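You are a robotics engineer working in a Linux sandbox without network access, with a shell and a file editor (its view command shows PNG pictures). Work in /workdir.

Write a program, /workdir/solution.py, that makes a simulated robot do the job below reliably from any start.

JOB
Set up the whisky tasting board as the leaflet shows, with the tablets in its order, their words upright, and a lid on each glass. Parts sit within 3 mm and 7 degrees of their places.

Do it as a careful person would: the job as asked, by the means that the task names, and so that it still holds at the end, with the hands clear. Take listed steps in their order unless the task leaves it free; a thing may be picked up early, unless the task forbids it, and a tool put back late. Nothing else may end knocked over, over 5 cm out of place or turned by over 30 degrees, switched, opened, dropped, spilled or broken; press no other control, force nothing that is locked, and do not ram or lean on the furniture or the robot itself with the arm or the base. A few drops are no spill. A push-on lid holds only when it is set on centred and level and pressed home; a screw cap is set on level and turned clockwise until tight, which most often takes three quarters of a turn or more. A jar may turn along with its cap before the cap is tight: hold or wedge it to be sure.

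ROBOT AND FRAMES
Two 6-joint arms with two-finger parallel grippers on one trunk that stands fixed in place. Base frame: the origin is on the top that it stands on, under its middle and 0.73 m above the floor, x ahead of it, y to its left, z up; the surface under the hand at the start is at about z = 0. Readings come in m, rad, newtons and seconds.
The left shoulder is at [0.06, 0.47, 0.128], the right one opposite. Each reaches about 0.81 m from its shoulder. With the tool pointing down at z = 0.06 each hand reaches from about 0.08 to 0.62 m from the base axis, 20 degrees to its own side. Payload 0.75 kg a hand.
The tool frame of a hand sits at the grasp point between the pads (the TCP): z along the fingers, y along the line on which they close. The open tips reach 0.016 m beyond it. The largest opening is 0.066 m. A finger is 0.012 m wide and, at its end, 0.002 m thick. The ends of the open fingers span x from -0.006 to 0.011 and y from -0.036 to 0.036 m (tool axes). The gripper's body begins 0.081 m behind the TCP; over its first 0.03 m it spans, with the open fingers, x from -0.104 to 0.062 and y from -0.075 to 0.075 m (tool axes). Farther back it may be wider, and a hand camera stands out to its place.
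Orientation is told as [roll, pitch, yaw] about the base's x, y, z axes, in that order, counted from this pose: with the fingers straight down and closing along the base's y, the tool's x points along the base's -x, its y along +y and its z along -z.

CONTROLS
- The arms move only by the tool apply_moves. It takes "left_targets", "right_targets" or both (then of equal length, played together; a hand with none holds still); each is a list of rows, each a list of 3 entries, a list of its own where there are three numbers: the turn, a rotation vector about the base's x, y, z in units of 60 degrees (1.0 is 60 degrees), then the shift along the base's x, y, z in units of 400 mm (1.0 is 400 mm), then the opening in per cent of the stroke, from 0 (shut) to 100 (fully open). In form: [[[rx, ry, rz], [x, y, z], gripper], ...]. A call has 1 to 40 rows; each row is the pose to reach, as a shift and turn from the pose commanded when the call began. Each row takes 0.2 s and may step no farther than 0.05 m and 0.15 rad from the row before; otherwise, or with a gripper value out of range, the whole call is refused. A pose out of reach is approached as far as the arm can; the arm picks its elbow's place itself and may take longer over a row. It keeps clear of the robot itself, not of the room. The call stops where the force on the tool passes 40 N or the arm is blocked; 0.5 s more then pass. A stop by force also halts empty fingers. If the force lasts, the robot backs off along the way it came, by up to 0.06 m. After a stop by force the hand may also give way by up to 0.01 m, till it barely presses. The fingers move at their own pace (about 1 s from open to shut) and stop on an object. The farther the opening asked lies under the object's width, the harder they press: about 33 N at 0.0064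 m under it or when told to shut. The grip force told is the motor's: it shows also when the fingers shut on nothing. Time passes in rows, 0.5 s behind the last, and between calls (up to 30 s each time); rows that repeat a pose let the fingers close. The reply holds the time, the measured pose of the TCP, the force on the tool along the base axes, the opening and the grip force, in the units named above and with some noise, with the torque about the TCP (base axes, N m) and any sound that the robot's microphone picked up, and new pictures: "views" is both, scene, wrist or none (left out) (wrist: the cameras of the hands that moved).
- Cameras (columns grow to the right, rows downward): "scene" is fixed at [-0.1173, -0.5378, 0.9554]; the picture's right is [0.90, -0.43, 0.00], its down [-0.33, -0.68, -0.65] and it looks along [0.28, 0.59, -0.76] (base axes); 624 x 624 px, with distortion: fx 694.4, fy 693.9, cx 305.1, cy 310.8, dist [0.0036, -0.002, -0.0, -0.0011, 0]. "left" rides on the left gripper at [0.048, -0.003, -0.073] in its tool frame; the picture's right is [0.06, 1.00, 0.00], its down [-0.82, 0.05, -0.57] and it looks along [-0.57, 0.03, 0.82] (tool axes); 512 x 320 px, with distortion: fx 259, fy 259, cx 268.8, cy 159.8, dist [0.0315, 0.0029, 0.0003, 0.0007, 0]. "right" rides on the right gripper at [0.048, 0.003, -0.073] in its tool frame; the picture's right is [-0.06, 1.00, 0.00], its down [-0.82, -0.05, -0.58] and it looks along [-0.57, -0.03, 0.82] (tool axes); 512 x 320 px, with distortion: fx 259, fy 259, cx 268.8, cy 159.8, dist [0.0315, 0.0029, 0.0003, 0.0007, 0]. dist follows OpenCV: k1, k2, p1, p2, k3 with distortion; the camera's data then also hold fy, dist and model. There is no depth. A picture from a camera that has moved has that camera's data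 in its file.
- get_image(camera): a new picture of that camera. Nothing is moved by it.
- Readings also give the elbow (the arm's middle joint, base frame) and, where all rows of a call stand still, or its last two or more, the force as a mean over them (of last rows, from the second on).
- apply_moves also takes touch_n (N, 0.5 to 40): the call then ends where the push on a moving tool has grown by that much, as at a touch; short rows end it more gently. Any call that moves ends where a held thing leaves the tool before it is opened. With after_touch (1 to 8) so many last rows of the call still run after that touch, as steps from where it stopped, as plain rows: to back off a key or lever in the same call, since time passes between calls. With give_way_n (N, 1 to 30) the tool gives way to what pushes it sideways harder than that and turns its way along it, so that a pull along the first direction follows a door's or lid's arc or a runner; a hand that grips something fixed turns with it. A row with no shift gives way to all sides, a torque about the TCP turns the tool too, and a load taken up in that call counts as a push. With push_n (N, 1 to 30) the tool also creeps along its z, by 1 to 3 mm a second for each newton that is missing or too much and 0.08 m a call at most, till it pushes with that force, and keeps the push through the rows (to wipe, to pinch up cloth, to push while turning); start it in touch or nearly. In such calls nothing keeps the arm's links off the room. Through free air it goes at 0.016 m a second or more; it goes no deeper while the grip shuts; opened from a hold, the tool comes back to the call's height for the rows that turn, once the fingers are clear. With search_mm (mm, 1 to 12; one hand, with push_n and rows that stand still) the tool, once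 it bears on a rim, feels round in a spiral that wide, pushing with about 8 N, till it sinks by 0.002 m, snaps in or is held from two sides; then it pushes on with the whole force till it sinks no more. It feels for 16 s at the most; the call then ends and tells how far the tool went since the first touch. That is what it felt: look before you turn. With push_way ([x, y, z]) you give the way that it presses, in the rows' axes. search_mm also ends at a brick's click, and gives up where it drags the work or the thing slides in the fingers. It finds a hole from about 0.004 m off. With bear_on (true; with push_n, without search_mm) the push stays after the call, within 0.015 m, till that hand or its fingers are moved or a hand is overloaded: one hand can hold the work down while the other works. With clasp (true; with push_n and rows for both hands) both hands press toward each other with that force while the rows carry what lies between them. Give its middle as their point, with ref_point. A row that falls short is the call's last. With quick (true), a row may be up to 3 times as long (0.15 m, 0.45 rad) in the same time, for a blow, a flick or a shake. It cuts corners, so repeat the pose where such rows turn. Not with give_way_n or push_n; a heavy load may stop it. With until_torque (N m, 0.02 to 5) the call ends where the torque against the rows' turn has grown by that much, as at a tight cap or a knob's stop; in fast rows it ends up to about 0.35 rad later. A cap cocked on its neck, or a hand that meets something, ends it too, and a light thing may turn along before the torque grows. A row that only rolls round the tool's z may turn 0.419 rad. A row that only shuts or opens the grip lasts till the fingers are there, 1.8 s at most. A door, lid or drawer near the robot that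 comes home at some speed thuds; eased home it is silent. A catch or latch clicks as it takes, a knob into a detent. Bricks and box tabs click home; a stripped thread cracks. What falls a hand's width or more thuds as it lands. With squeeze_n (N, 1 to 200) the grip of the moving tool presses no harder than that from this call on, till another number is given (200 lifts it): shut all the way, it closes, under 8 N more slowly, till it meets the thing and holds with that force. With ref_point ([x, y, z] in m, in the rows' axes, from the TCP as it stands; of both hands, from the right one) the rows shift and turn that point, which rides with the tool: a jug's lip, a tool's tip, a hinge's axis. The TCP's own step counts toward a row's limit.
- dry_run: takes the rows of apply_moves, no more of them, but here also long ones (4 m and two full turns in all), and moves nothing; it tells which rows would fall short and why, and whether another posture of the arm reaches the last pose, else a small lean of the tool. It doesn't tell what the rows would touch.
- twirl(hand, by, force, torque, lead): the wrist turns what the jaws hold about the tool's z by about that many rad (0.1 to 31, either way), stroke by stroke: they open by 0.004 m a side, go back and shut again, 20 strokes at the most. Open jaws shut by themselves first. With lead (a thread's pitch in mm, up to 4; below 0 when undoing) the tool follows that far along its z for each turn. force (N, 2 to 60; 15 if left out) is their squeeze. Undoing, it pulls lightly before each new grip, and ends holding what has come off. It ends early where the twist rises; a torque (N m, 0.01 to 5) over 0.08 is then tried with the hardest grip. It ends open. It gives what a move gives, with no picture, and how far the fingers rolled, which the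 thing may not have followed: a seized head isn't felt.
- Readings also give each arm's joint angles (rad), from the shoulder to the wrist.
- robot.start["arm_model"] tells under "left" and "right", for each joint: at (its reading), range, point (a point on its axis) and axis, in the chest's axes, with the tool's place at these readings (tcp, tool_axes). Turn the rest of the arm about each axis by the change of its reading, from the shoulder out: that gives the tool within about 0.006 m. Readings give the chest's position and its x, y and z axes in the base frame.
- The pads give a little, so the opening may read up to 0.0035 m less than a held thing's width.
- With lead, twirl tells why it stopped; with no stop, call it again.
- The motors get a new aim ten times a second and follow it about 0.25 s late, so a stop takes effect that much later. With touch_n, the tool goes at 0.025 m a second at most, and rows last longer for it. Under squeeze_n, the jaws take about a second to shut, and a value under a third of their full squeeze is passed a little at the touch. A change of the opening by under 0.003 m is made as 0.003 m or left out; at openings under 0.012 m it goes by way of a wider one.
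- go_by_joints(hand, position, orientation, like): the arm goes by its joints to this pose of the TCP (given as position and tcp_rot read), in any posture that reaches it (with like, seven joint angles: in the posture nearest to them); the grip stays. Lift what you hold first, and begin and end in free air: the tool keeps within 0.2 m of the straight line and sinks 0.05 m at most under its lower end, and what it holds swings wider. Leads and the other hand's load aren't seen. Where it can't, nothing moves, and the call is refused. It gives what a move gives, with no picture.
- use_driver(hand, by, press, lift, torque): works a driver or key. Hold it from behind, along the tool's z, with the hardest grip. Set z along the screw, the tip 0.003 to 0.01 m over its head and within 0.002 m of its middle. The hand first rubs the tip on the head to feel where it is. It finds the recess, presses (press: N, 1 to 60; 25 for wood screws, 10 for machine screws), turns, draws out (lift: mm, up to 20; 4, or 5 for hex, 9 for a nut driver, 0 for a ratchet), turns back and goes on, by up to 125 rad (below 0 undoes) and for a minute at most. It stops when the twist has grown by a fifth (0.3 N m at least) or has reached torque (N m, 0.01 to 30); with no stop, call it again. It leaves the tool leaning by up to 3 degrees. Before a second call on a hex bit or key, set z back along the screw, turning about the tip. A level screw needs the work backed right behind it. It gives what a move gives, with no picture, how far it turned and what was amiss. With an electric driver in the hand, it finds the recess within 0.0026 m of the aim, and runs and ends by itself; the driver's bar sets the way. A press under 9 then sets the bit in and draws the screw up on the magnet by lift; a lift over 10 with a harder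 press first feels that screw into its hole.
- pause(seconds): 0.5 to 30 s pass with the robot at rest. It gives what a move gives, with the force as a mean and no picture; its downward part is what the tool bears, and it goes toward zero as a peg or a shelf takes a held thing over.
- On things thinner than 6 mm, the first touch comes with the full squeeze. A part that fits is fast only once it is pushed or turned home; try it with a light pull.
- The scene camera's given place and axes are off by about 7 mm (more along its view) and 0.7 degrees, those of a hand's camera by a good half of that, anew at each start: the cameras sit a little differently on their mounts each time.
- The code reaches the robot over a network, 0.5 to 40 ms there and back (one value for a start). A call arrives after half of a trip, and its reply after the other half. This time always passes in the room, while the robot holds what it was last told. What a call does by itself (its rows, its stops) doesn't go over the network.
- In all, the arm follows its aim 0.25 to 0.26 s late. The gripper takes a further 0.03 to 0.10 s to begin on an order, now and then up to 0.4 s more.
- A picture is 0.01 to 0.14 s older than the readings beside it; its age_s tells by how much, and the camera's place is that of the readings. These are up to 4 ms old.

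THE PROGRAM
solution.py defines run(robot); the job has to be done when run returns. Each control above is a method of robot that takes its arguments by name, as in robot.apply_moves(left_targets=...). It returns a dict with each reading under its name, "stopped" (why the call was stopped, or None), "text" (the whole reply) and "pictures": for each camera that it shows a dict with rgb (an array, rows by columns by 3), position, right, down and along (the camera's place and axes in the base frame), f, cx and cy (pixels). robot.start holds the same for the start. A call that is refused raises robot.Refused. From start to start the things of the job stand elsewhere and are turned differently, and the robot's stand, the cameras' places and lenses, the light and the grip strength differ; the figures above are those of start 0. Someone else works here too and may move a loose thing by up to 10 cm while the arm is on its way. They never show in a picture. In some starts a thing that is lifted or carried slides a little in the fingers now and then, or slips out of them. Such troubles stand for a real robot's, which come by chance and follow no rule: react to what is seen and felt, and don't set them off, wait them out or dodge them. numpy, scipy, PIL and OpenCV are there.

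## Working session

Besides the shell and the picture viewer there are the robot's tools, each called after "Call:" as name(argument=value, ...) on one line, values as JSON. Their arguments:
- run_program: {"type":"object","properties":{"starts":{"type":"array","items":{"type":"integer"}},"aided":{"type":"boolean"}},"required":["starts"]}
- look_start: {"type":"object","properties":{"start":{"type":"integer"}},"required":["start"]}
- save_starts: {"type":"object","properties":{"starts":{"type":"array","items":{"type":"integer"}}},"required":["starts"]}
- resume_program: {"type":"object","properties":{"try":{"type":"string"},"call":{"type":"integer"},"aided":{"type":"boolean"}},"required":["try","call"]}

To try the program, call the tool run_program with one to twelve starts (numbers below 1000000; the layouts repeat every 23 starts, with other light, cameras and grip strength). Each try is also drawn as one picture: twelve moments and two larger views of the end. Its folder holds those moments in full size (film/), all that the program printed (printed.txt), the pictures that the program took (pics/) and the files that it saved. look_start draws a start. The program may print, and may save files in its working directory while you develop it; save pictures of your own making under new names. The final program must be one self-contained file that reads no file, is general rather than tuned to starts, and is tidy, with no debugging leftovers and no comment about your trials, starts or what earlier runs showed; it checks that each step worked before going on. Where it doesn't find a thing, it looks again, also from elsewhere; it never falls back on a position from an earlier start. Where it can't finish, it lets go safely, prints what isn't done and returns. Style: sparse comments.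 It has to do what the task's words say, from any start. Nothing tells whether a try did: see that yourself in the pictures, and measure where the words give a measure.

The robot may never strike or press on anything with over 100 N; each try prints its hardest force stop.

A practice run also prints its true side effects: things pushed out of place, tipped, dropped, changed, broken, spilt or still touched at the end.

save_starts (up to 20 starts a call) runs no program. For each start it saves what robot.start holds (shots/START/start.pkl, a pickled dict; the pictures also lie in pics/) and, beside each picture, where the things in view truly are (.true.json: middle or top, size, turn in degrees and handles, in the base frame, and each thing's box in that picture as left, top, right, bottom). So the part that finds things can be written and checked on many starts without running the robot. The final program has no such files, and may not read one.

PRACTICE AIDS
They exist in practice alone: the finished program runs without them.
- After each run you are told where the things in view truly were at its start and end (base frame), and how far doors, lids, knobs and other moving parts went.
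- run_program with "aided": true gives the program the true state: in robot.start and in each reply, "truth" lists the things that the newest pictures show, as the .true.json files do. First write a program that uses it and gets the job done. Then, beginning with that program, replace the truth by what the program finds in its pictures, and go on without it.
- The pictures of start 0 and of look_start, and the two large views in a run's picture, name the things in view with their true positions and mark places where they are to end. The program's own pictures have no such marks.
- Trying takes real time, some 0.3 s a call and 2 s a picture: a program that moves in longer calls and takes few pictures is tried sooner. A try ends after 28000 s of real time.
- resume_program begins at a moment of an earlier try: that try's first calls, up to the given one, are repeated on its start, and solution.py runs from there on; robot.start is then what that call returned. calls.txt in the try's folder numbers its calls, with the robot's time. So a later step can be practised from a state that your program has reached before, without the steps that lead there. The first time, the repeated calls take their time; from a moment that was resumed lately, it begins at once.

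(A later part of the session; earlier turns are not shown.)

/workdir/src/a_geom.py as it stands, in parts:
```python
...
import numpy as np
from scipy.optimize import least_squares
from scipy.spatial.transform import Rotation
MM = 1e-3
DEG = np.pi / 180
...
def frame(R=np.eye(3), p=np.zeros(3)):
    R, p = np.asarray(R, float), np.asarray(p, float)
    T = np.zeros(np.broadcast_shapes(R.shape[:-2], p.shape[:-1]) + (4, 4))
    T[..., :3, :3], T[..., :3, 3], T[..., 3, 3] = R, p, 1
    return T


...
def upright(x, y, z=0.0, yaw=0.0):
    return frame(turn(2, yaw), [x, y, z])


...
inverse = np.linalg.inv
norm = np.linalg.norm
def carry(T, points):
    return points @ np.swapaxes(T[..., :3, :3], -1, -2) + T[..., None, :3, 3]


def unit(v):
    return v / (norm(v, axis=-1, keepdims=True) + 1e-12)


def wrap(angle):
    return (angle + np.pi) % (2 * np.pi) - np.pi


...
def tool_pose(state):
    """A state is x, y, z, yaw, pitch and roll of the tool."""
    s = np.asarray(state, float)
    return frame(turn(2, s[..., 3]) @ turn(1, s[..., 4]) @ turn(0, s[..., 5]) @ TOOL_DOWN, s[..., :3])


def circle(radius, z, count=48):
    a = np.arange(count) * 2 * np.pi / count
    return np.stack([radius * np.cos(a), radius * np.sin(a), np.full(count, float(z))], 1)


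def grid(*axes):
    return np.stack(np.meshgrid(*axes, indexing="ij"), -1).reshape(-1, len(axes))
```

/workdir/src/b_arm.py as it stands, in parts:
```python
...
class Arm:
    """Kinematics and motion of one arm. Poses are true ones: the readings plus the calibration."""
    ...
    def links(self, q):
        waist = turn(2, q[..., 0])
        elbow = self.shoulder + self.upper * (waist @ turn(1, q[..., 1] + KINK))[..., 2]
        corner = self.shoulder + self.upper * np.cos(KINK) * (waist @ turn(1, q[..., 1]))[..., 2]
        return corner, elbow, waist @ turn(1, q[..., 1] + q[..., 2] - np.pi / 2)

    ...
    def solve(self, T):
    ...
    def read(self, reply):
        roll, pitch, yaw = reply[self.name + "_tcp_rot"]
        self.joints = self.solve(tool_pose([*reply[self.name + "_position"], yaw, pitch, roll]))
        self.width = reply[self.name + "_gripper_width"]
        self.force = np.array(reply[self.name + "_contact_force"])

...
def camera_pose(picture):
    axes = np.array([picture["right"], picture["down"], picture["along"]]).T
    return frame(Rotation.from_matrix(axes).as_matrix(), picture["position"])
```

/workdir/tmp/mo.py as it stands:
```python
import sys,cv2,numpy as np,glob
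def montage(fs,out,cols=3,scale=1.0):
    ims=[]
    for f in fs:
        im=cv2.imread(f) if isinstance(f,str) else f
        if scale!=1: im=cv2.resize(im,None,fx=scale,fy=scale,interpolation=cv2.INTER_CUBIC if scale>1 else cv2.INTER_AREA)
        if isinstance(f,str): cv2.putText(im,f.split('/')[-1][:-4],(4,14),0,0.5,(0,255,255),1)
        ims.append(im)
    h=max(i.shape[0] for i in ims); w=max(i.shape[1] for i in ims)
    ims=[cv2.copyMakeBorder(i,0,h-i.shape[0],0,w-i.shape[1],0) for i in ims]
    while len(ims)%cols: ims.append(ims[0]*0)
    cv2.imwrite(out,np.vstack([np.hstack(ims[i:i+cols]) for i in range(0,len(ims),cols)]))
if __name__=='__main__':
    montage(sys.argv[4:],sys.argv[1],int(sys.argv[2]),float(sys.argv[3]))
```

View /workdir/start0/pics/000_scene.png

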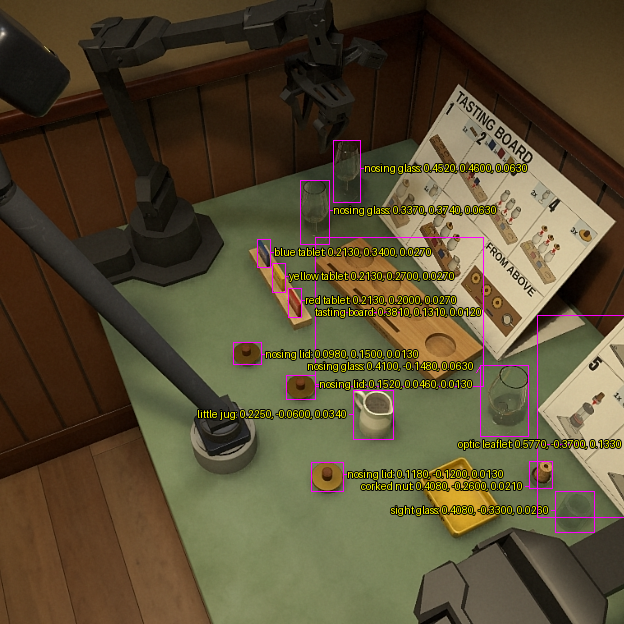

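```bash
cd /workdir && ls runs/003_start0/pics | head -80; ls runs/007_start0/pics | wc -l; cat solution.py | tail -120; cat tmp/fing2.py; cat shots/0/pics/000_scene.true.json 2>/dev/null | head -c 3000; ls shots/0 shots/0/pics
```

```text
000_left.json
000_left.png
000_right.json
000_right.png
000_scene.json
000_scene.png
001_left.json
001_left.png
002_left.json
002_left.png
003_left.json
003_left.png
004_left.json
004_left.png
006_left.json
006_left.png
007_left.json
007_left.png
008_left.json
008_left.png
008_scene.json
008_scene.png
009_left.json
009_left.png
010_left.json
010_left.png
011_left.json
011_left.png
012_left.json
012_left.png
014_left.json
014_left.png
017_left.json
017_left.png
018_left.json
018_left.png
019_left.json
019_left.png
020_left.json
020_left.png
022_left.json
022_left.png
023_left.json
023_left.png
024_left.json
024_left.png
024_scene.json
024_scene.png
025_left.json
025_left.png
026_left.json
026_left.png
94
        lift = np.arccos(np.clip((a * a + c * c - b * b) / (2 * a * c), -1, 1))
        q[..., 1] = np.arccos(d[..., 2] / c) - lift - KINK
        q[..., 2] = np.pi + KINK - np.arccos(np.clip((a * a + b * b - c * c) / (2 * a * b), -1, 1))
        R = np.swapaxes(self.links(q)[2], -1, -2) @ T[..., :3, :3] @ WRIST_TO_TOOL.T
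        q[..., 3] = np.arctan2(R[..., 1, 0], -R[..., 2, 0])
        q[..., 4] = np.arccos(np.clip(R[..., 0, 0], -1, 1))
        q[..., 5] = np.arctan2(R[..., 0, 1], R[..., 0, 2])
        return q

    def slack(self, q):
        """How far true joint angles are from their nearest limit."""
        q = q - self.offsets
        return np.minimum(q - JOINT_LOW, JOINT_HIGH - q).min(-1)

    def read(self, reply):
        roll, pitch, yaw = reply[self.name + "_tcp_rot"]
        self.joints = self.solve(tool_pose([*reply[self.name + "_position"], yaw, pitch, roll]))
        self.width = reply[self.name + "_gripper_width"]
        self.force = np.array(reply[self.name + "_contact_force"])

    @property
    def pose(self):
        return self.forward(self.joints + self.offsets)

    def state_of(self, T):
        R = T[..., :3, :3] @ TOOL_DOWN
        q = self.solve(T)
        yaw = np.arctan2(R[..., 1, 0], R[..., 0, 0])
        natural = q[..., 0] - q[..., 5]
        angles = [natural + wrap(yaw - natural), -np.arcsin(R[..., 2, 0]), np.arctan2(R[..., 2, 1], R[..., 2, 2])]
        return np.concatenate([T[..., :3, 3], np.stack(angles, -1)], -1)

    def send(self, commands, **options):
        """Plays commanded poses as rows; returns why the call was stopped, if it was."""
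        steps, last = [], self.command
        for T in commands:
            rotation, move = Rotation.from_matrix(T[:3, :3] @ last[:3, :3].T).as_rotvec(), T[:3, 3] - last[:3, 3]
            count = int(max(norm(rotation) / 0.14, norm(move) / 0.045)) + 1
            for k in np.arange(1, count + 1) / count:
                steps.append(frame(Rotation.from_rotvec(rotation * k).as_matrix() @ last[:3, :3], last[:3, 3] + move * k))
            last = T
        for first in range(0, len(steps), 40):
            part = np.array(steps[first:first + 40])
            turns = Rotation.from_matrix(part[:, :3, :3] @ self.command[:3, :3].T).as_rotvec() / (60 * DEG)
            shifts = (part[:, :3, 3] - self.command[:3, 3]) / 0.4
            grip = float(np.clip(100 * self.opening / FULL_OPENING, 0, 100))
            rows = [[r.round(7).tolist(), s.round(7).tolist(), grip] for r, s in zip(turns, shifts)]
            reply = self.robot.apply_moves(**{self.name + "_targets": rows}, **options)
            self.read(reply)
            if reply["stopped"]:
                note("STOPPED", self.name, reply["stopped"])
                self.command = self.forward(self.joints)
                self.bias = SAG.copy()
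                return reply["stopped"]
            self.command = part[-1]
        return None


def camera_pose(picture):
    axes = np.array([picture["right"], picture["down"], picture["along"]]).T
    return frame(Rotation.from_matrix(axes).as_matrix(), picture["position"])


def run(robot):
    import pickle
    a=Arm(robot,'left');rng=np.random.default_rng(0);rec=[]
    p=robot.start['left_position'];o=robot.go_by_joints(hand='left',position=[0.33,0.28,0.25],orientation=[0,0,0]);a.read(o);a.command=tool_pose([0.33,0.28,0.25,0,0,0])
    for trial in range(8):
        s=np.array([rng.uniform(.3,.4),rng.uniform(.05,.28),0.08,rng.uniform(-100,0)*DEG,0,0]);tip=np.array([0,0,0.05,1])
        for mode in range(3):
            hi=s+[rng.uniform(-.03,.03),rng.uniform(-.03,.03),0.07,0,0,0]
            a.send([tool_pose(x) for x in np.linspace(a.state_of(a.command),hi,10)[1:]])
            a.send([tool_pose(x) for x in np.linspace(hi,s+[0,0,.035,0,0,0],5)[1:]]);a.bias=SAG.copy()
            for k in range(12):
                G=tool_pose(s+[0,0,.033-k*.003,0,0,0]);q0=a.joints;qs=a.solve(G)
                if mode==0:
                    e=(G@tip-a.pose@tip)[:3];C=shift(e*[.7,.7,.8])@a.command
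                else:
                    qc=a.solve(a.command);d=qs-q0
                    want=qs+a.bias+DEAD_BAND*np.clip(d/(0.12*DEG),-1,1)
                    C=a.forward(want)
                a.send([C] if mode!=2 else [twist(untwist(inverse(a.command)@C)*t) if 0 else a.command@twist(untwist(inverse(a.command)@C)*t) for t in(.5,.85,1)])
                lag=a.solve(a.command)-a.joints;mv=a.joints-q0
                a.bias+=0.6*(abs(mv)>0.08*DEG)*(lag-np.sign(mv)*DEAD_BAND-a.bias);a.bias=np.clip(a.bias,lag-DEAD_BAND,lag+DEAD_BAND)
                rec.append((trial,mode,k,(a.pose@tip-G@tip)[:3],a.joints-qs,lag,mv))
    pickle.dump(rec,open('rec.pkl','wb'))


# ---- development wrapper
import pickle as _pickle, traceback as _tb
_notes=[]
class _Rec:
    def __init__(s,r): s._r=r; s.start=r.start; s.Refused=r.Refused; s.log=[('start',{},dict(r.start))]
    def __getattr__(s,n):
        f=getattr(s._r,n)
        def g(**k):
            try: o=f(**k)
            except s.Refused as e:
                s.log.append((n,k,{'refused':str(e)})); raise
            s.log.append((n,k,dict(o)))
            if 'truth' in o: s.truth=o['truth']
            return o
        return g
_rec=None
def note(*a):
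    with np.printoptions(precision=2,suppress=True,linewidth=200):
        _notes.append('%d '%(len(_rec.log)-1 if _rec else 0)+' '.join('%.2f'%x if isinstance(x,float) else str(x) for x in a))
_run=run
def run(robot):
    global _rec
    _rec=_Rec(robot)
    try: _run(_rec)
    except Exception:
        _notes.append(_tb.format_exc()); raise
    finally:
        open('notes.txt','w').write('\n'.join(_notes)+'\n')
        for n,k,o in _rec.log:
            o.pop('text',None)
            if 'pictures' in o: o['pictures']={c:{a:(cv2.imencode('.png',b)[1] if a=='rgb' else b) for a,b in p.items()} for c,p in o['pictures'].items()}
        _pickle.dump(_rec.log,open('log.pkl','wb'))
import sys;sys.path.insert(0,'tmp');sys.path.insert(0,'exp')
from cal3 import *
Vs=pickle.load(open('tmp/Vf.pkl','rb'))
def camtool(v): return v.tR.T@(v.p-v.tp),v.tR.T@v.R
def pr(v,X,d=np.zeros(3)):
    c,R=camtool(v);return v.pix((X-c-d)@R)
V=Vs[0,'right'];a,b,c=V[3],V[5],V[7]
print([v.w_ for v in V])
def at(X,v,s=-1): return np.array([X[...,0],s*(X[...,1]+v.w_/2),X[...,2]]).T
def tri(obs,x0): return least_squares(lambda X:np.concatenate([pr(v,at(X,v))-u for v,u in obs]),x0).x
c1=tri([(a,(174,104)),(b,(230.5,101)),(c,(268,99.5))],[0,0,.016]);c2=tri([(a,(181,127.5)),(b,(234.5,125))],[0,0,.016])
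def line(c0,obs,z):
    def f(x):
        o=[]
        for v,u in obs:
            p,q=pr(v,at(c0,v)),pr(v,at(c0+(np.r_[x,z]-c0)*.3,v));d=(q-p)/np.linalg.norm(q-p);e=np.array(u)-p;o.append(d[0]*e[1]-d[1]*e[0])
        return o
    return np.r_[least_squares(f,[0.01,0.005]).x,z]
A=line(c1,[(a,(0,151)),(b,(60,161)),(c,(143,155))],-.02);C=line(c2,[(a,(112,320)),(b,(197,320)),(c,(251,320))],-.02)
print(c1*1e3,c2*1e3,A*1e3,C*1e3)
x=np.r_[c1,c2,A[:2],C[:2]];keys=list(Vs);D=np.zeros((8,3))
def model(x):
    c1,c2,A,C=x[:3],x[3:6],np.r_[x[6:8],-.02],np.r_[x[8:10],-.02]
    P=[];T=[];sg=[]
    for p,q,ts,s in[(A,c1,np.linspace(0.1,.93,14),1),(c1,c2,np.linspace(.2,.8,6),1),(c2,C,np.linspace(.07,1.2,14),1)]:
        for t in ts: P.append(p+(q-p)*t);T.append((q-p)/np.linalg.norm(q-p))
    return np.array(P),np.array(T)
for W in(12,6,3,2):
    obs=[]
    for ki,k in enumerate(keys):
        for v in Vs[k]:
            if v.w_<.02: continue
            P,T=model(x)
            for s in(-1,1):
                u=pr(v,at(P,v,s),D[ki]);t=pr(v,at(P+T*1e-4,v,s),D[ki])-u;t/=np.linalg.norm(t,axis=1)[:,None];n=np.c_[t[:,1],-t[:,0]]*-s
                d=np.arange(-W-1,W+1.1,.5);p=samp(v.img,u[:,None]+n[:,None]*d[None,:,None])[...,1];e=p[:,2:]-p[:,:-2];i=np.clip(e.argmax(1),1,e.shape[1]-2);j=np.arange(len(i))
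                r=d[1:-1][i]+.25*(e[j,i-1]-e[j,i+1])/np.minimum(e[j,i-1]-2*e[j,i]+e[j,i+1],-1e-6)
                obs.append((ki,v,s,u+n*np.clip(r,-W,W)[:,None],n,(e[j,i]>8)&(u[:,0]>3)&(u[:,0]<508)&(u[:,1]<316)))
    def res(y):
        P,T=model(y[:10]);D=y[10:].reshape(8,3)
        return np.concatenate([((pr(v,at(P,v,s),D[ki])-u)*n).sum(1)[ok] for ki,v,s,u,n,ok in obs]+[D.sum(0)*1e5])
    y=least_squares(res,np.r_[x,D.ravel()],x_scale=1e-3,loss='cauchy',f_scale=W/6,max_nfev=12).x;x=y[:10];D=y[10:].reshape(8,3)
    print(W,x*1e3,np.median(abs(res(y))))
for k,d in zip(keys,D): print(k,d*1e3)
for v,uu in[(b,[(10,161),(60,161)]),(c,[(60,156),(143,155)])]:
    cc,R=camtool(v)
    for u in uu:
        r=R@np.r_[(np.array(u)-v.c)/v.f,1];print('cyl ray',(cc+r*.02)*1e3,(cc+r*.03)*1e3)
{"time_s": 0.0, "things": [{"name": "tasting board", "centre": [0.381, 0.131, 0.012], "size": [0.34, 0.112, 0.024], "yaw": -80.0, "tilt": 0, "foot_top_z": [0.0, 0.024], "box": [315, 237, 483, 386]}, {"name": "nosing glass", "centre": [0.452, 0.46, 0.063], "size": [0.056, 0.056, 0.125], "yaw": 172.0, "tilt": 0, "foot_top_z": [0.0, 0.125], "box": [333, 140, 360, 202]}, {"name": "nosing lid", "centre": [0.098, 0.15, 0.013], "size": [0.048, 0.048, 0.025], "yaw": -116.0, "tilt": 0, "foot_top_z": [0.0, 0.025], "box": [233, 342, 261, 364]}, {"name": "yellow tablet", "centre": [0.213, 0.27, 0.027], "size": [0.044, 0.006, 0.044], "yaw": -90.0, "tilt": 0, "foot_top_z": [0.005, 0.049], "box": [272, 263, 285, 292]}, {"name": "nosing glass", "centre": [0.337, 0.374, 0.063], "size": [0.056, 0.056, 0.125], "yaw": 101.0, "tilt": 0, "foot_top_z": [0.0, 0.125], "box": [300, 180, 329, 244]}, {"name": "nosing lid", "centre": [0.152, 0.046, 0.013], "size": [0.048, 0.048, 0.025], "yaw": -66.0, "tilt": 0, "foot_top_z":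 [0.0, 0.025], "box": [286, 375, 315, 399]}, {"name": "red tablet", "centre": [0.213, 0.2, 0.027], "size": [0.044, 0.006, 0.044], "yaw": -90.0, "tilt": 0, "foot_top_z": [0.005, 0.049], "box": [288, 288, 301, 317]}, {"name": "nosing glass", "centre": [0.41, -0.148, 0.063], "size": [0.056, 0.056, 0.125], "yaw": 134.0, "tilt": 0, "foot_top_z": [0.0, 0.125], "box": [480, 365, 528, 436]}, {"name": "nosing lid", "centre": [0.118, -0.12, 0.013], "size": [0.048, 0.048, 0.025], "yaw": 62.0, "tilt": 0, "foot_top_z": [0.0, 0.025], "box": [311, 462, 343, 491]}, {"name": "blue tablet", "centre": [0.213, 0.34, 0.027], "size": [0.044, 0.006, 0.044], "yaw": -90.0, "tilt": 0, "foot_top_z": [0.005, 0.049], "box": [257, 239, 270, 267]}, {"name": "little jug", "centre": [0.225, -0.06, 0.034], "size": [0.073, 0.05, 0.068], "yaw": 113.0, "tilt": 0, "foot_top_z": [0.0, 0.068], "box": [353, 390, 393, 439]}, {"name": "perished seal", "centre": [0.408, -0.49, 0.004], "size": [0.043, 0.043, 0.008], "yaw": 90.0, "tilt": 0, "foot_top_z": [0.0, 0.008]}, {"name": "optic top", "centre": [0.408, -0.41, 0.01], "size": [0.046, 0.046, 0.02], "yaw": 90.0, "tilt": 0, "foot_top_z": [0.0, 0.02]}, {"name": "sight glass", "centre": [0.408, -0.33, 0.026], "size": [0.04, 0.04, 0.052], "yaw": 90.0, "tilt": 0, "foot_top_z": [0.0, 0.052], "box": [555, 491, 594, 532]}, {"name": "optic leaflet", "centre": [0.577, -0.37, 0.133], "size": [0.42, 0.193, 0.265], "yaw": -90.0, "tilt": 0, "foot_top_z": [0.0, 0.265], "box": [537, 315, 627, 517]}, {"name": "corked nut", "centre": [0.408, -0.26, 0.021], "size": [0.028, 0.028, 0.042], "yaw": 90.0, "tilt": 0, "foot_top_z": [0.0, 0.042], "box": [529, 461, 552, 488]}]}shots/0:
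pics
start.pkl

shots/0/pics:
000_left.json
000_left.png
000_left.true.json
000_right.json
000_right.png
000_right.true.json
000_scene.json
000_scene.png
000_scene.true.json
```

```bash
cd /workdir && ls runs/007_start0/pics/*.png | wc -l && python3 tmp/mo.py tmp/a.png 4 0.9 $(ls runs/003_start0/pics/*left.png | head -20) && python3 tmp/mo.py tmp/b.png 4 0.9 $(ls runs/007_start0/pics/*.png | tail -20)
```

```text
47
```

View /workdir/tmp/a.png

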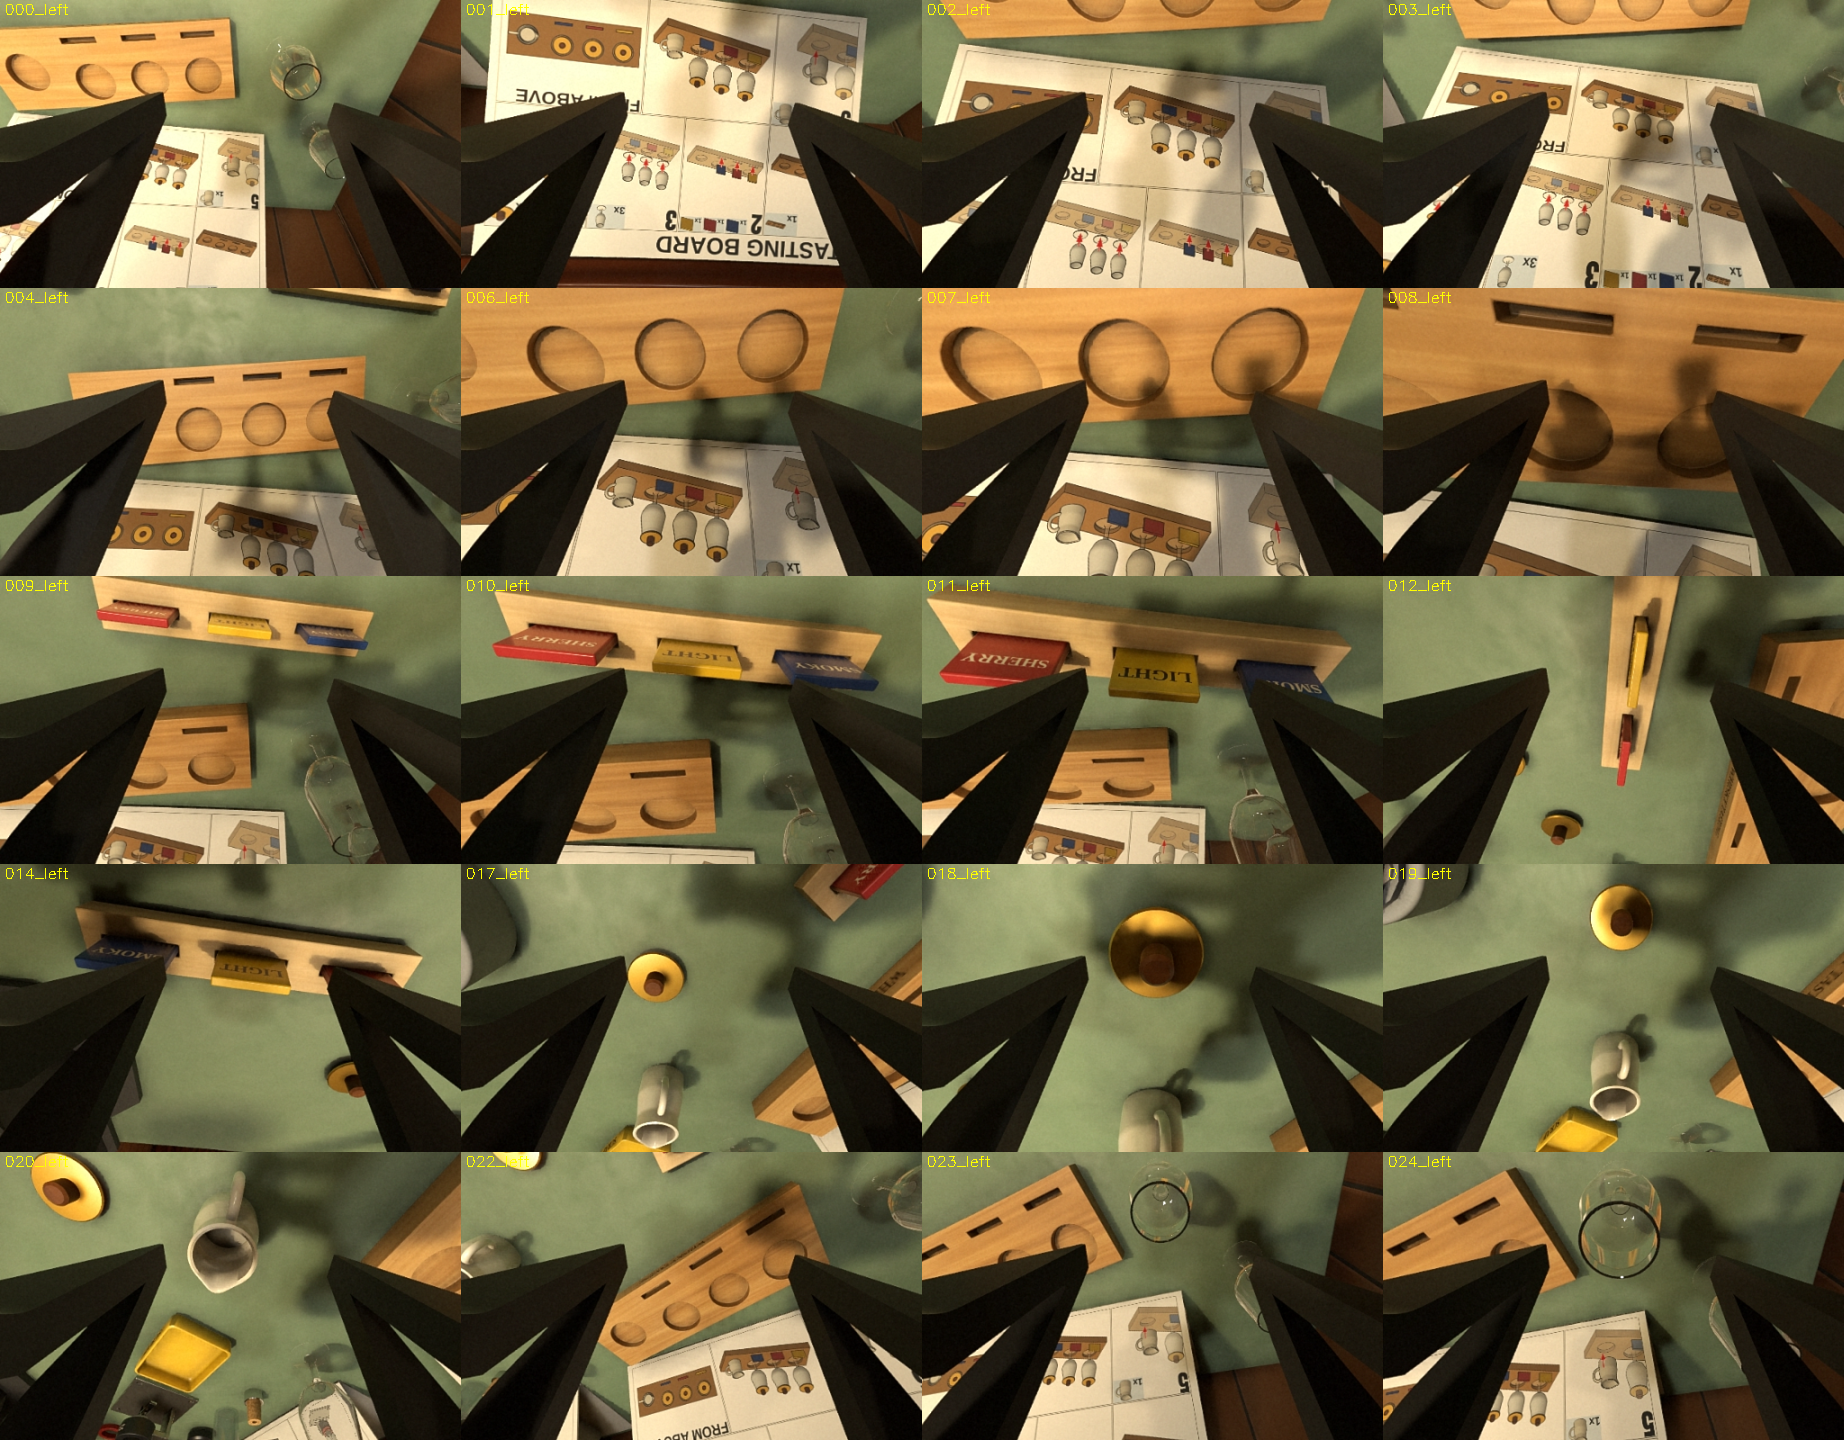

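View /workdir/tmp/b.png

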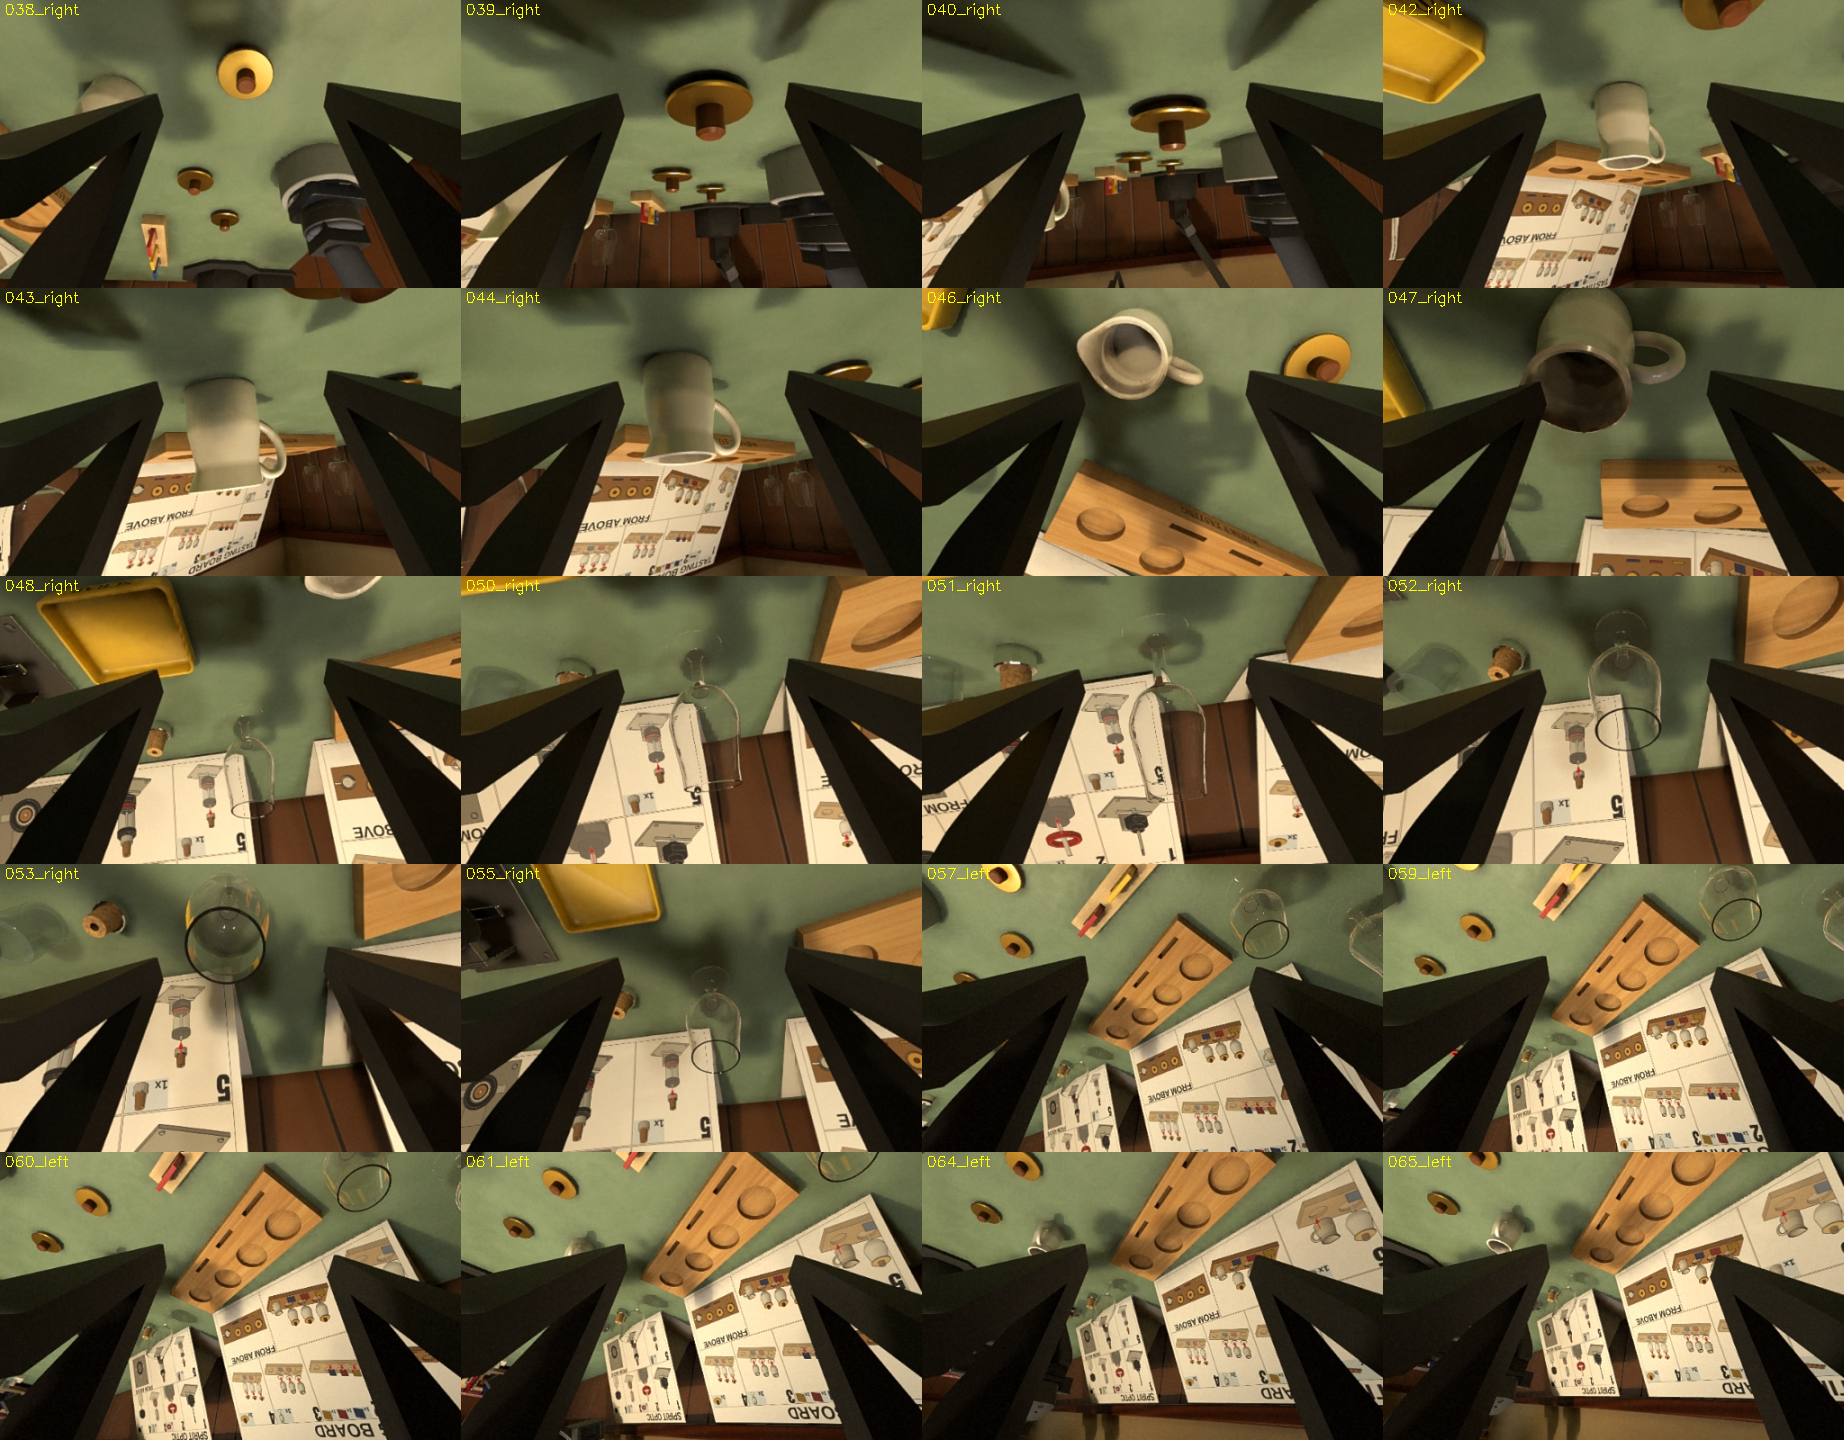

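```bash
cd /workdir && cat > src/c_space.py <<'EOF'


# ---------------------------------------------------------------- free space

class Solid:
    """A box with rounded upright edges; without flat sides it is a cylinder."""

    def __init__(self, pose, low, high, radius=0.0, half=(0.0, 0.0)):
        self.pose, self.low, self.high, self.radius, self.half = pose, low, high, radius, half
        self.back = inverse(pose).astype(np.float32)
        ends = [(-h - radius, h + radius) for h in half]
        corners = carry(pose, grid(*ends, (low, high)))
        self.bounds = corners.min(0), corners.max(0)

    def moved(self, T):
        return Solid(T @ self.pose, self.low, self.high, self.radius, self.half)

    def distance(self, points):
        x, y, z = self.back[:3, :3] @ points.T + self.back[:3, 3:]
        x, y = abs(x) - self.half[0], abs(y) - self.half[1]
        side = np.sqrt(np.maximum(x, 0) ** 2 + np.maximum(y, 0) ** 2) + np.minimum(np.maximum(x, y), 0) - self.radius
        end = np.maximum(self.low - z, z - self.high)
        return np.sqrt(np.maximum(side, 0) ** 2 + np.maximum(end, 0) ** 2) + np.minimum(np.maximum(side, end), 0)


def block(low, high):
    low, high = np.array(low, float), np.array(high, float)
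    middle = (low + high) / 2
    return Solid(upright(*middle[:2]), low[2], high[2], half=(high - middle)[:2])


def rod(a, b, radius):
    z = unit(b - a)
    x = unit(np.cross(z, X if abs(z[0]) < 0.9 else Y))
    return Solid(frame(np.stack([x, np.cross(z, x), z], 1), a), -radius, norm(b - a) + radius, radius)


def beads(first, last, count):
    """A row of balls, each as x, y, z and radius, from millimetres."""
    return np.linspace(first, last, count) * MM


FINGER_BALLS = np.vstack([
    beads((7, 1, 13), (7, 1, 13), 1)[:, [0, 1, 2, 0]] * [1, 1, 1, 0.4],
    beads((0, 1, 13, 2.8), (-18, 8, -45, 7), 7),
    beads((6, 5, 5, 4), (22, 28, -60, 10), 7),
    beads((25, 10, -62, 12), (-15, 15, -68, 14), 3),
])
BODY_BALLS = np.vstack([
    beads((12, -58, -97, 19), (12, 58, -97, 19), 6),
    beads((-14, -58, -97, 19), (-14, 58, -97, 19), 6),
    beads((48, -12, -84, 16), (48, 12, -84, 16), 2),
    beads((-50, 0, -112, 26), (-85, -6, -108, 28), 2),
    beads((-85, 6, -108, 28), (-85, 0, -135, 28), 2),
    beads((0, 0, -125, 40), (0, 0, -186, 42), 3),
])
REACH_OUT = 50 * MM


def hand_balls(opening):
    finger = FINGER_BALLS + [0, opening / 2, 0, 0]
    return np.vstack([finger, finger * [1, -1, 1, 1], BODY_BALLS])


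def link_balls(arm, q):
    corner, elbow, fore = arm.links(q)
    spots = [(corner + arm.shoulder) / 2, corner] + [elbow + k * arm.fore * fore[..., 0] for k in (0, 0.2, 0.4, 0.6, 0.8)]
    return np.stack(spots, -2), np.array([35, 60, 40, 38, 38, 42, 42]) * MM


def ball_gaps(solids, centres, radii):
    """The free distance round each set of balls, up to REACH_OUT."""
    points = centres.reshape(-1, 3).astype(np.float32)
    radii = np.broadcast_to(radii, centres.shape[:-1]).ravel().astype(np.float32)
    gaps = np.full(len(points), REACH_OUT, np.float32)
    reach = radii + np.float32(REACH_OUT)
    low, high = np.ascontiguousarray(points.T - reach), np.ascontiguousarray(points.T + reach)
    for solid in solids:
        (x0, y0, z0), (x1, y1, z1) = np.float32(solid.bounds)
        near = np.flatnonzero((low[2] < z1) & (low[0] < x1) & (low[1] < y1) & (high[0] > x0) & (high[1] > y0) & (high[2] > z0))
        if len(near):
            gaps[near] = np.minimum(gaps[near], solid.distance(points[near]) - radii[near])
    return gaps.reshape(centres.shape[:-1]).min(-1)


class Space:
    """Where one arm may be, with a given opening and load, among the given solids."""

    def __init__(self, arm, solids, opening, load=None):
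        self.arm, self.solids = arm, solids
        self.balls = hand_balls(opening) if load is None else np.vstack([hand_balls(opening), load])

    def room(self, states):
        """Clearance of each state; it is negative where the joints can't reach."""
        states = np.asarray(states, float)
        flat = states.reshape(-1, 6)
        arm, T = self.arm, tool_pose(flat)
        q = arm.solve(T)
        q[:, 5] = q[:, 0] - flat[:, 3] + wrap(q[:, 5] - q[:, 0] + flat[:, 3])
        slack = arm.slack(q) - 2 * DEG
        room = np.minimum(slack * 0.3 + 8 * MM, REACH_OUT)
        room[slack < 0] = slack[slack < 0] * 0.3 - 20 * MM
        ok = slack >= 0
        if ok.any():
            hand = ball_gaps(self.solids + arm.base, carry(T[ok], self.balls[:, :3]), self.balls[:, 3])
            room[ok] = np.minimum(room[ok], np.minimum(hand, ball_gaps(self.solids, *link_balls(arm, q[ok]))))
        return room.reshape(states.shape[:-1])

    def polar(self, states):
        d = states[..., :2] - self.arm.shoulder[:2]
        return np.concatenate([np.stack([norm(d, axis=-1), np.arctan2(d[..., 1], d[..., 0])], -1), states[..., 2:]], -1)

    def unpolar(self, s):
        xy = self.arm.shoulder[:2] + s[..., :1] * np.stack([np.cos(s[..., 1]), np.sin(s[..., 1])], -1)
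        return np.concatenate([xy, s[..., 2:]], -1)

    def route(self, start, goal, cruise=0.0, steady=False):
        """A smooth way between two states as (states, clearances), or None.

        It keeps the tool above cruise where it can; if steady, the pitch changes no more than it must.
        """
        rng = np.random.default_rng(0)
        a, b = self.polar(start), self.polar(goal)
        ends = self.room([start, goal])
        far = norm(goal[:3] - start[:3])
        share = np.array([0, 0, 0.15, 0.5, 0.85, 1, 1])[:, None]
        mean = a + share * (b - a)
        mean[1:-1, 2] = np.maximum(mean[1:-1, 2], min(max(a[2], b[2], cruise), min(a[2], b[2]) + far))
        spread = np.array([0.03, 0.08, 0.05, 0.2, 0.03 if steady else 0.15, 0]) * np.array([0, 0.5, 1, 1.3, 1, 0.5, 0])[:, None]
        count = int(np.clip(20 + far / 0.015 + abs(b[3] - a[3]) / 0.2, 24, 56))
        best = np.inf, None, None
        for attempt in range(14):
            scale = np.array([0.3, 0.6, 1.0, 1.6])[np.arange(48) % 4, None, None] * (0.5 if best[1] is not None else 1)
            knots = mean + spread * scale * rng.normal(size=(48, 7, 6))
            knots[0] = mean
            ways = self.unpolar(spline(count) @ knots)
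            room = self.room(ways)
            steps = norm(np.diff(ways, axis=1) * STRIDE, axis=-1)
            out = [norm((ways - end) * STRIDE, axis=-1) for end in (start, goal)]
            needed = np.minimum(np.minimum(ends[0] - 1.5 * MM + 0.08 * out[0], ends[1] - 1.5 * MM + 0.08 * out[1]), 10 * MM)
            wanted = np.minimum(np.minimum(ends[0] + 0.5 * out[0], ends[1] + 0.5 * out[1]), 35 * MM)
            level = np.minimum(cruise, np.minimum(*(end[2] + 2 * norm(ways[..., :2] - end[:2], axis=-1) for end in (start, goal))))
            lack = np.maximum(needed - room, 0).max(1)
            cost = (steps.sum(1) + 40 * np.maximum(wanted - room, 0).mean(1) + 5 * np.maximum(wanted - room, 0).max(1)
                    + 10 * np.maximum(level - ways[..., 2], 0).mean(1) + (lack > 0) * (2 + 50 * lack))
            i = cost.argmin()
            mean = knots[i]
            if lack[i] == 0:
                gain, best = best[0] - cost[i], (cost[i], ways[i], room[i])
                if gain < 0.02 or cost[i] < 1.1 * steps[i].sum():
                    break
        return None if best[1] is None else best[1:]


STRIDE = np.array([1, 1, 1, 0.08, 0.15, 0.15])


def spline(count, knots=7):
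    """Weights that turn knots into a smooth line from the first to the last."""
    ticks = np.r_[0, 0, np.linspace(0, 1, knots - 1), 1, 1]
    return BSpline(ticks, np.eye(knots), 2)(np.linspace(0, 1, count))
EOF
sed -i 's/^import heapq\n//; /^import heapq$/,+1d; s/^from scipy.optimize import least_squares/from scipy.interpolate import BSpline\nfrom scipy.optimize import least_squares/' src/a_geom.py && head -12 src/a_geom.py
cat > dev/lib.py <<'EOF'
import glob,pickle,sys,os,json,time
sys.path.insert(0,'/workdir/tmp')
from mo import montage
def note(*a):
    with np.printoptions(precision=2,suppress=True,linewidth=200): print(*['%.2f'%x if isinstance(x,float) else x for x in a])
for _f in sorted(glob.glob('/workdir/src/*.py')): exec(compile(open(_f).read(),_f,'exec'))
np.set_printoptions(precision=2,suppress=True,linewidth=200)
class Still:
    def __init__(s,start): s.start=start
def load(run):
    L=pickle.load(open(glob.glob(f'/workdir/runs/{run}*/log.pkl')[0] if not os.path.exists(f'/workdir/runs/{run}/log.pkl') else f'/workdir/runs/{run}/log.pkl','rb'))
    for n,k,o in L:
        for p in o.get('pictures',{}).values():
            if p['rgb'].ndim<3: p['rgb']=cv2.imdecode(p['rgb'],1)
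    return L
def shot(s): return pickle.load(open(f'/workdir/shots/{s}/start.pkl','rb'))
def truth(s):
    T={}
    for c in('scene','left','right'):
        for t in json.load(open(f'/workdir/shots/{s%23}/pics/000_{c}.true.json'))['things']: T[t['name'],tuple(t['centre'])]=t
    return list(T.values())
EOF
cat > tmp/hand.py <<'EOF'
exec(open('dev/lib.py').read())
ims=[]
for s,h in [(4,'left'),(15,'left'),(2,'left'),(5,'right'),(10,'right'),(19,'right'),(6,'right'),(3,'left')]:
    st=shot(s);a=Arm(Still(st),h);p=st['pictures']['scene'];C=inverse(camera_pose(p))
    def px(P): q=carry(C,P);return q[:,:2]/q[:,2:]*p['f']+[p['cx'],p['cy']],q[:,2]
    B=hand_balls(.066);P=carry(a.pose,B[:,:3]);u,z=px(P);c=px(carry(a.pose,np.array([[0,0,-.07]])))[0][0];R=int(.15*p['f']/z.mean());k=220/R
    im=cv2.warpAffine(p['rgb'][...,::-1],np.array([[k,0,220-k*c[0]],[0,k,220-k*c[1]]]),(440,440),flags=cv2.INTER_CUBIC);im=(255*(im/255.)**.5).astype(np.uint8);o=im.copy()
    for uu,zz,r in zip(u,z,B[:,3]): cv2.circle(o,tuple(((uu-c)*k+220).astype(int)),int(r*p['f']/zz*k),(0,0,255),1)
    ims+=[im,o]
montage(ims,'tmp/a.png',4)
EOF
python3 tmp/hand.py
```

```text
"""Sets up the whisky tasting board: tablets, glasses, lids and jug, in the leaflet's order."""
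import cv2
import numpy as np
from scipy.interpolate import BSpline
from scipy.optimize import least_squares
from scipy.spatial.transform import Rotation

MM = 1e-3
DEG = np.pi / 180
X, Y, Z = np.eye(3)
TOOL_DOWN = np.diag([-1.0, 1.0, -1.0])
```

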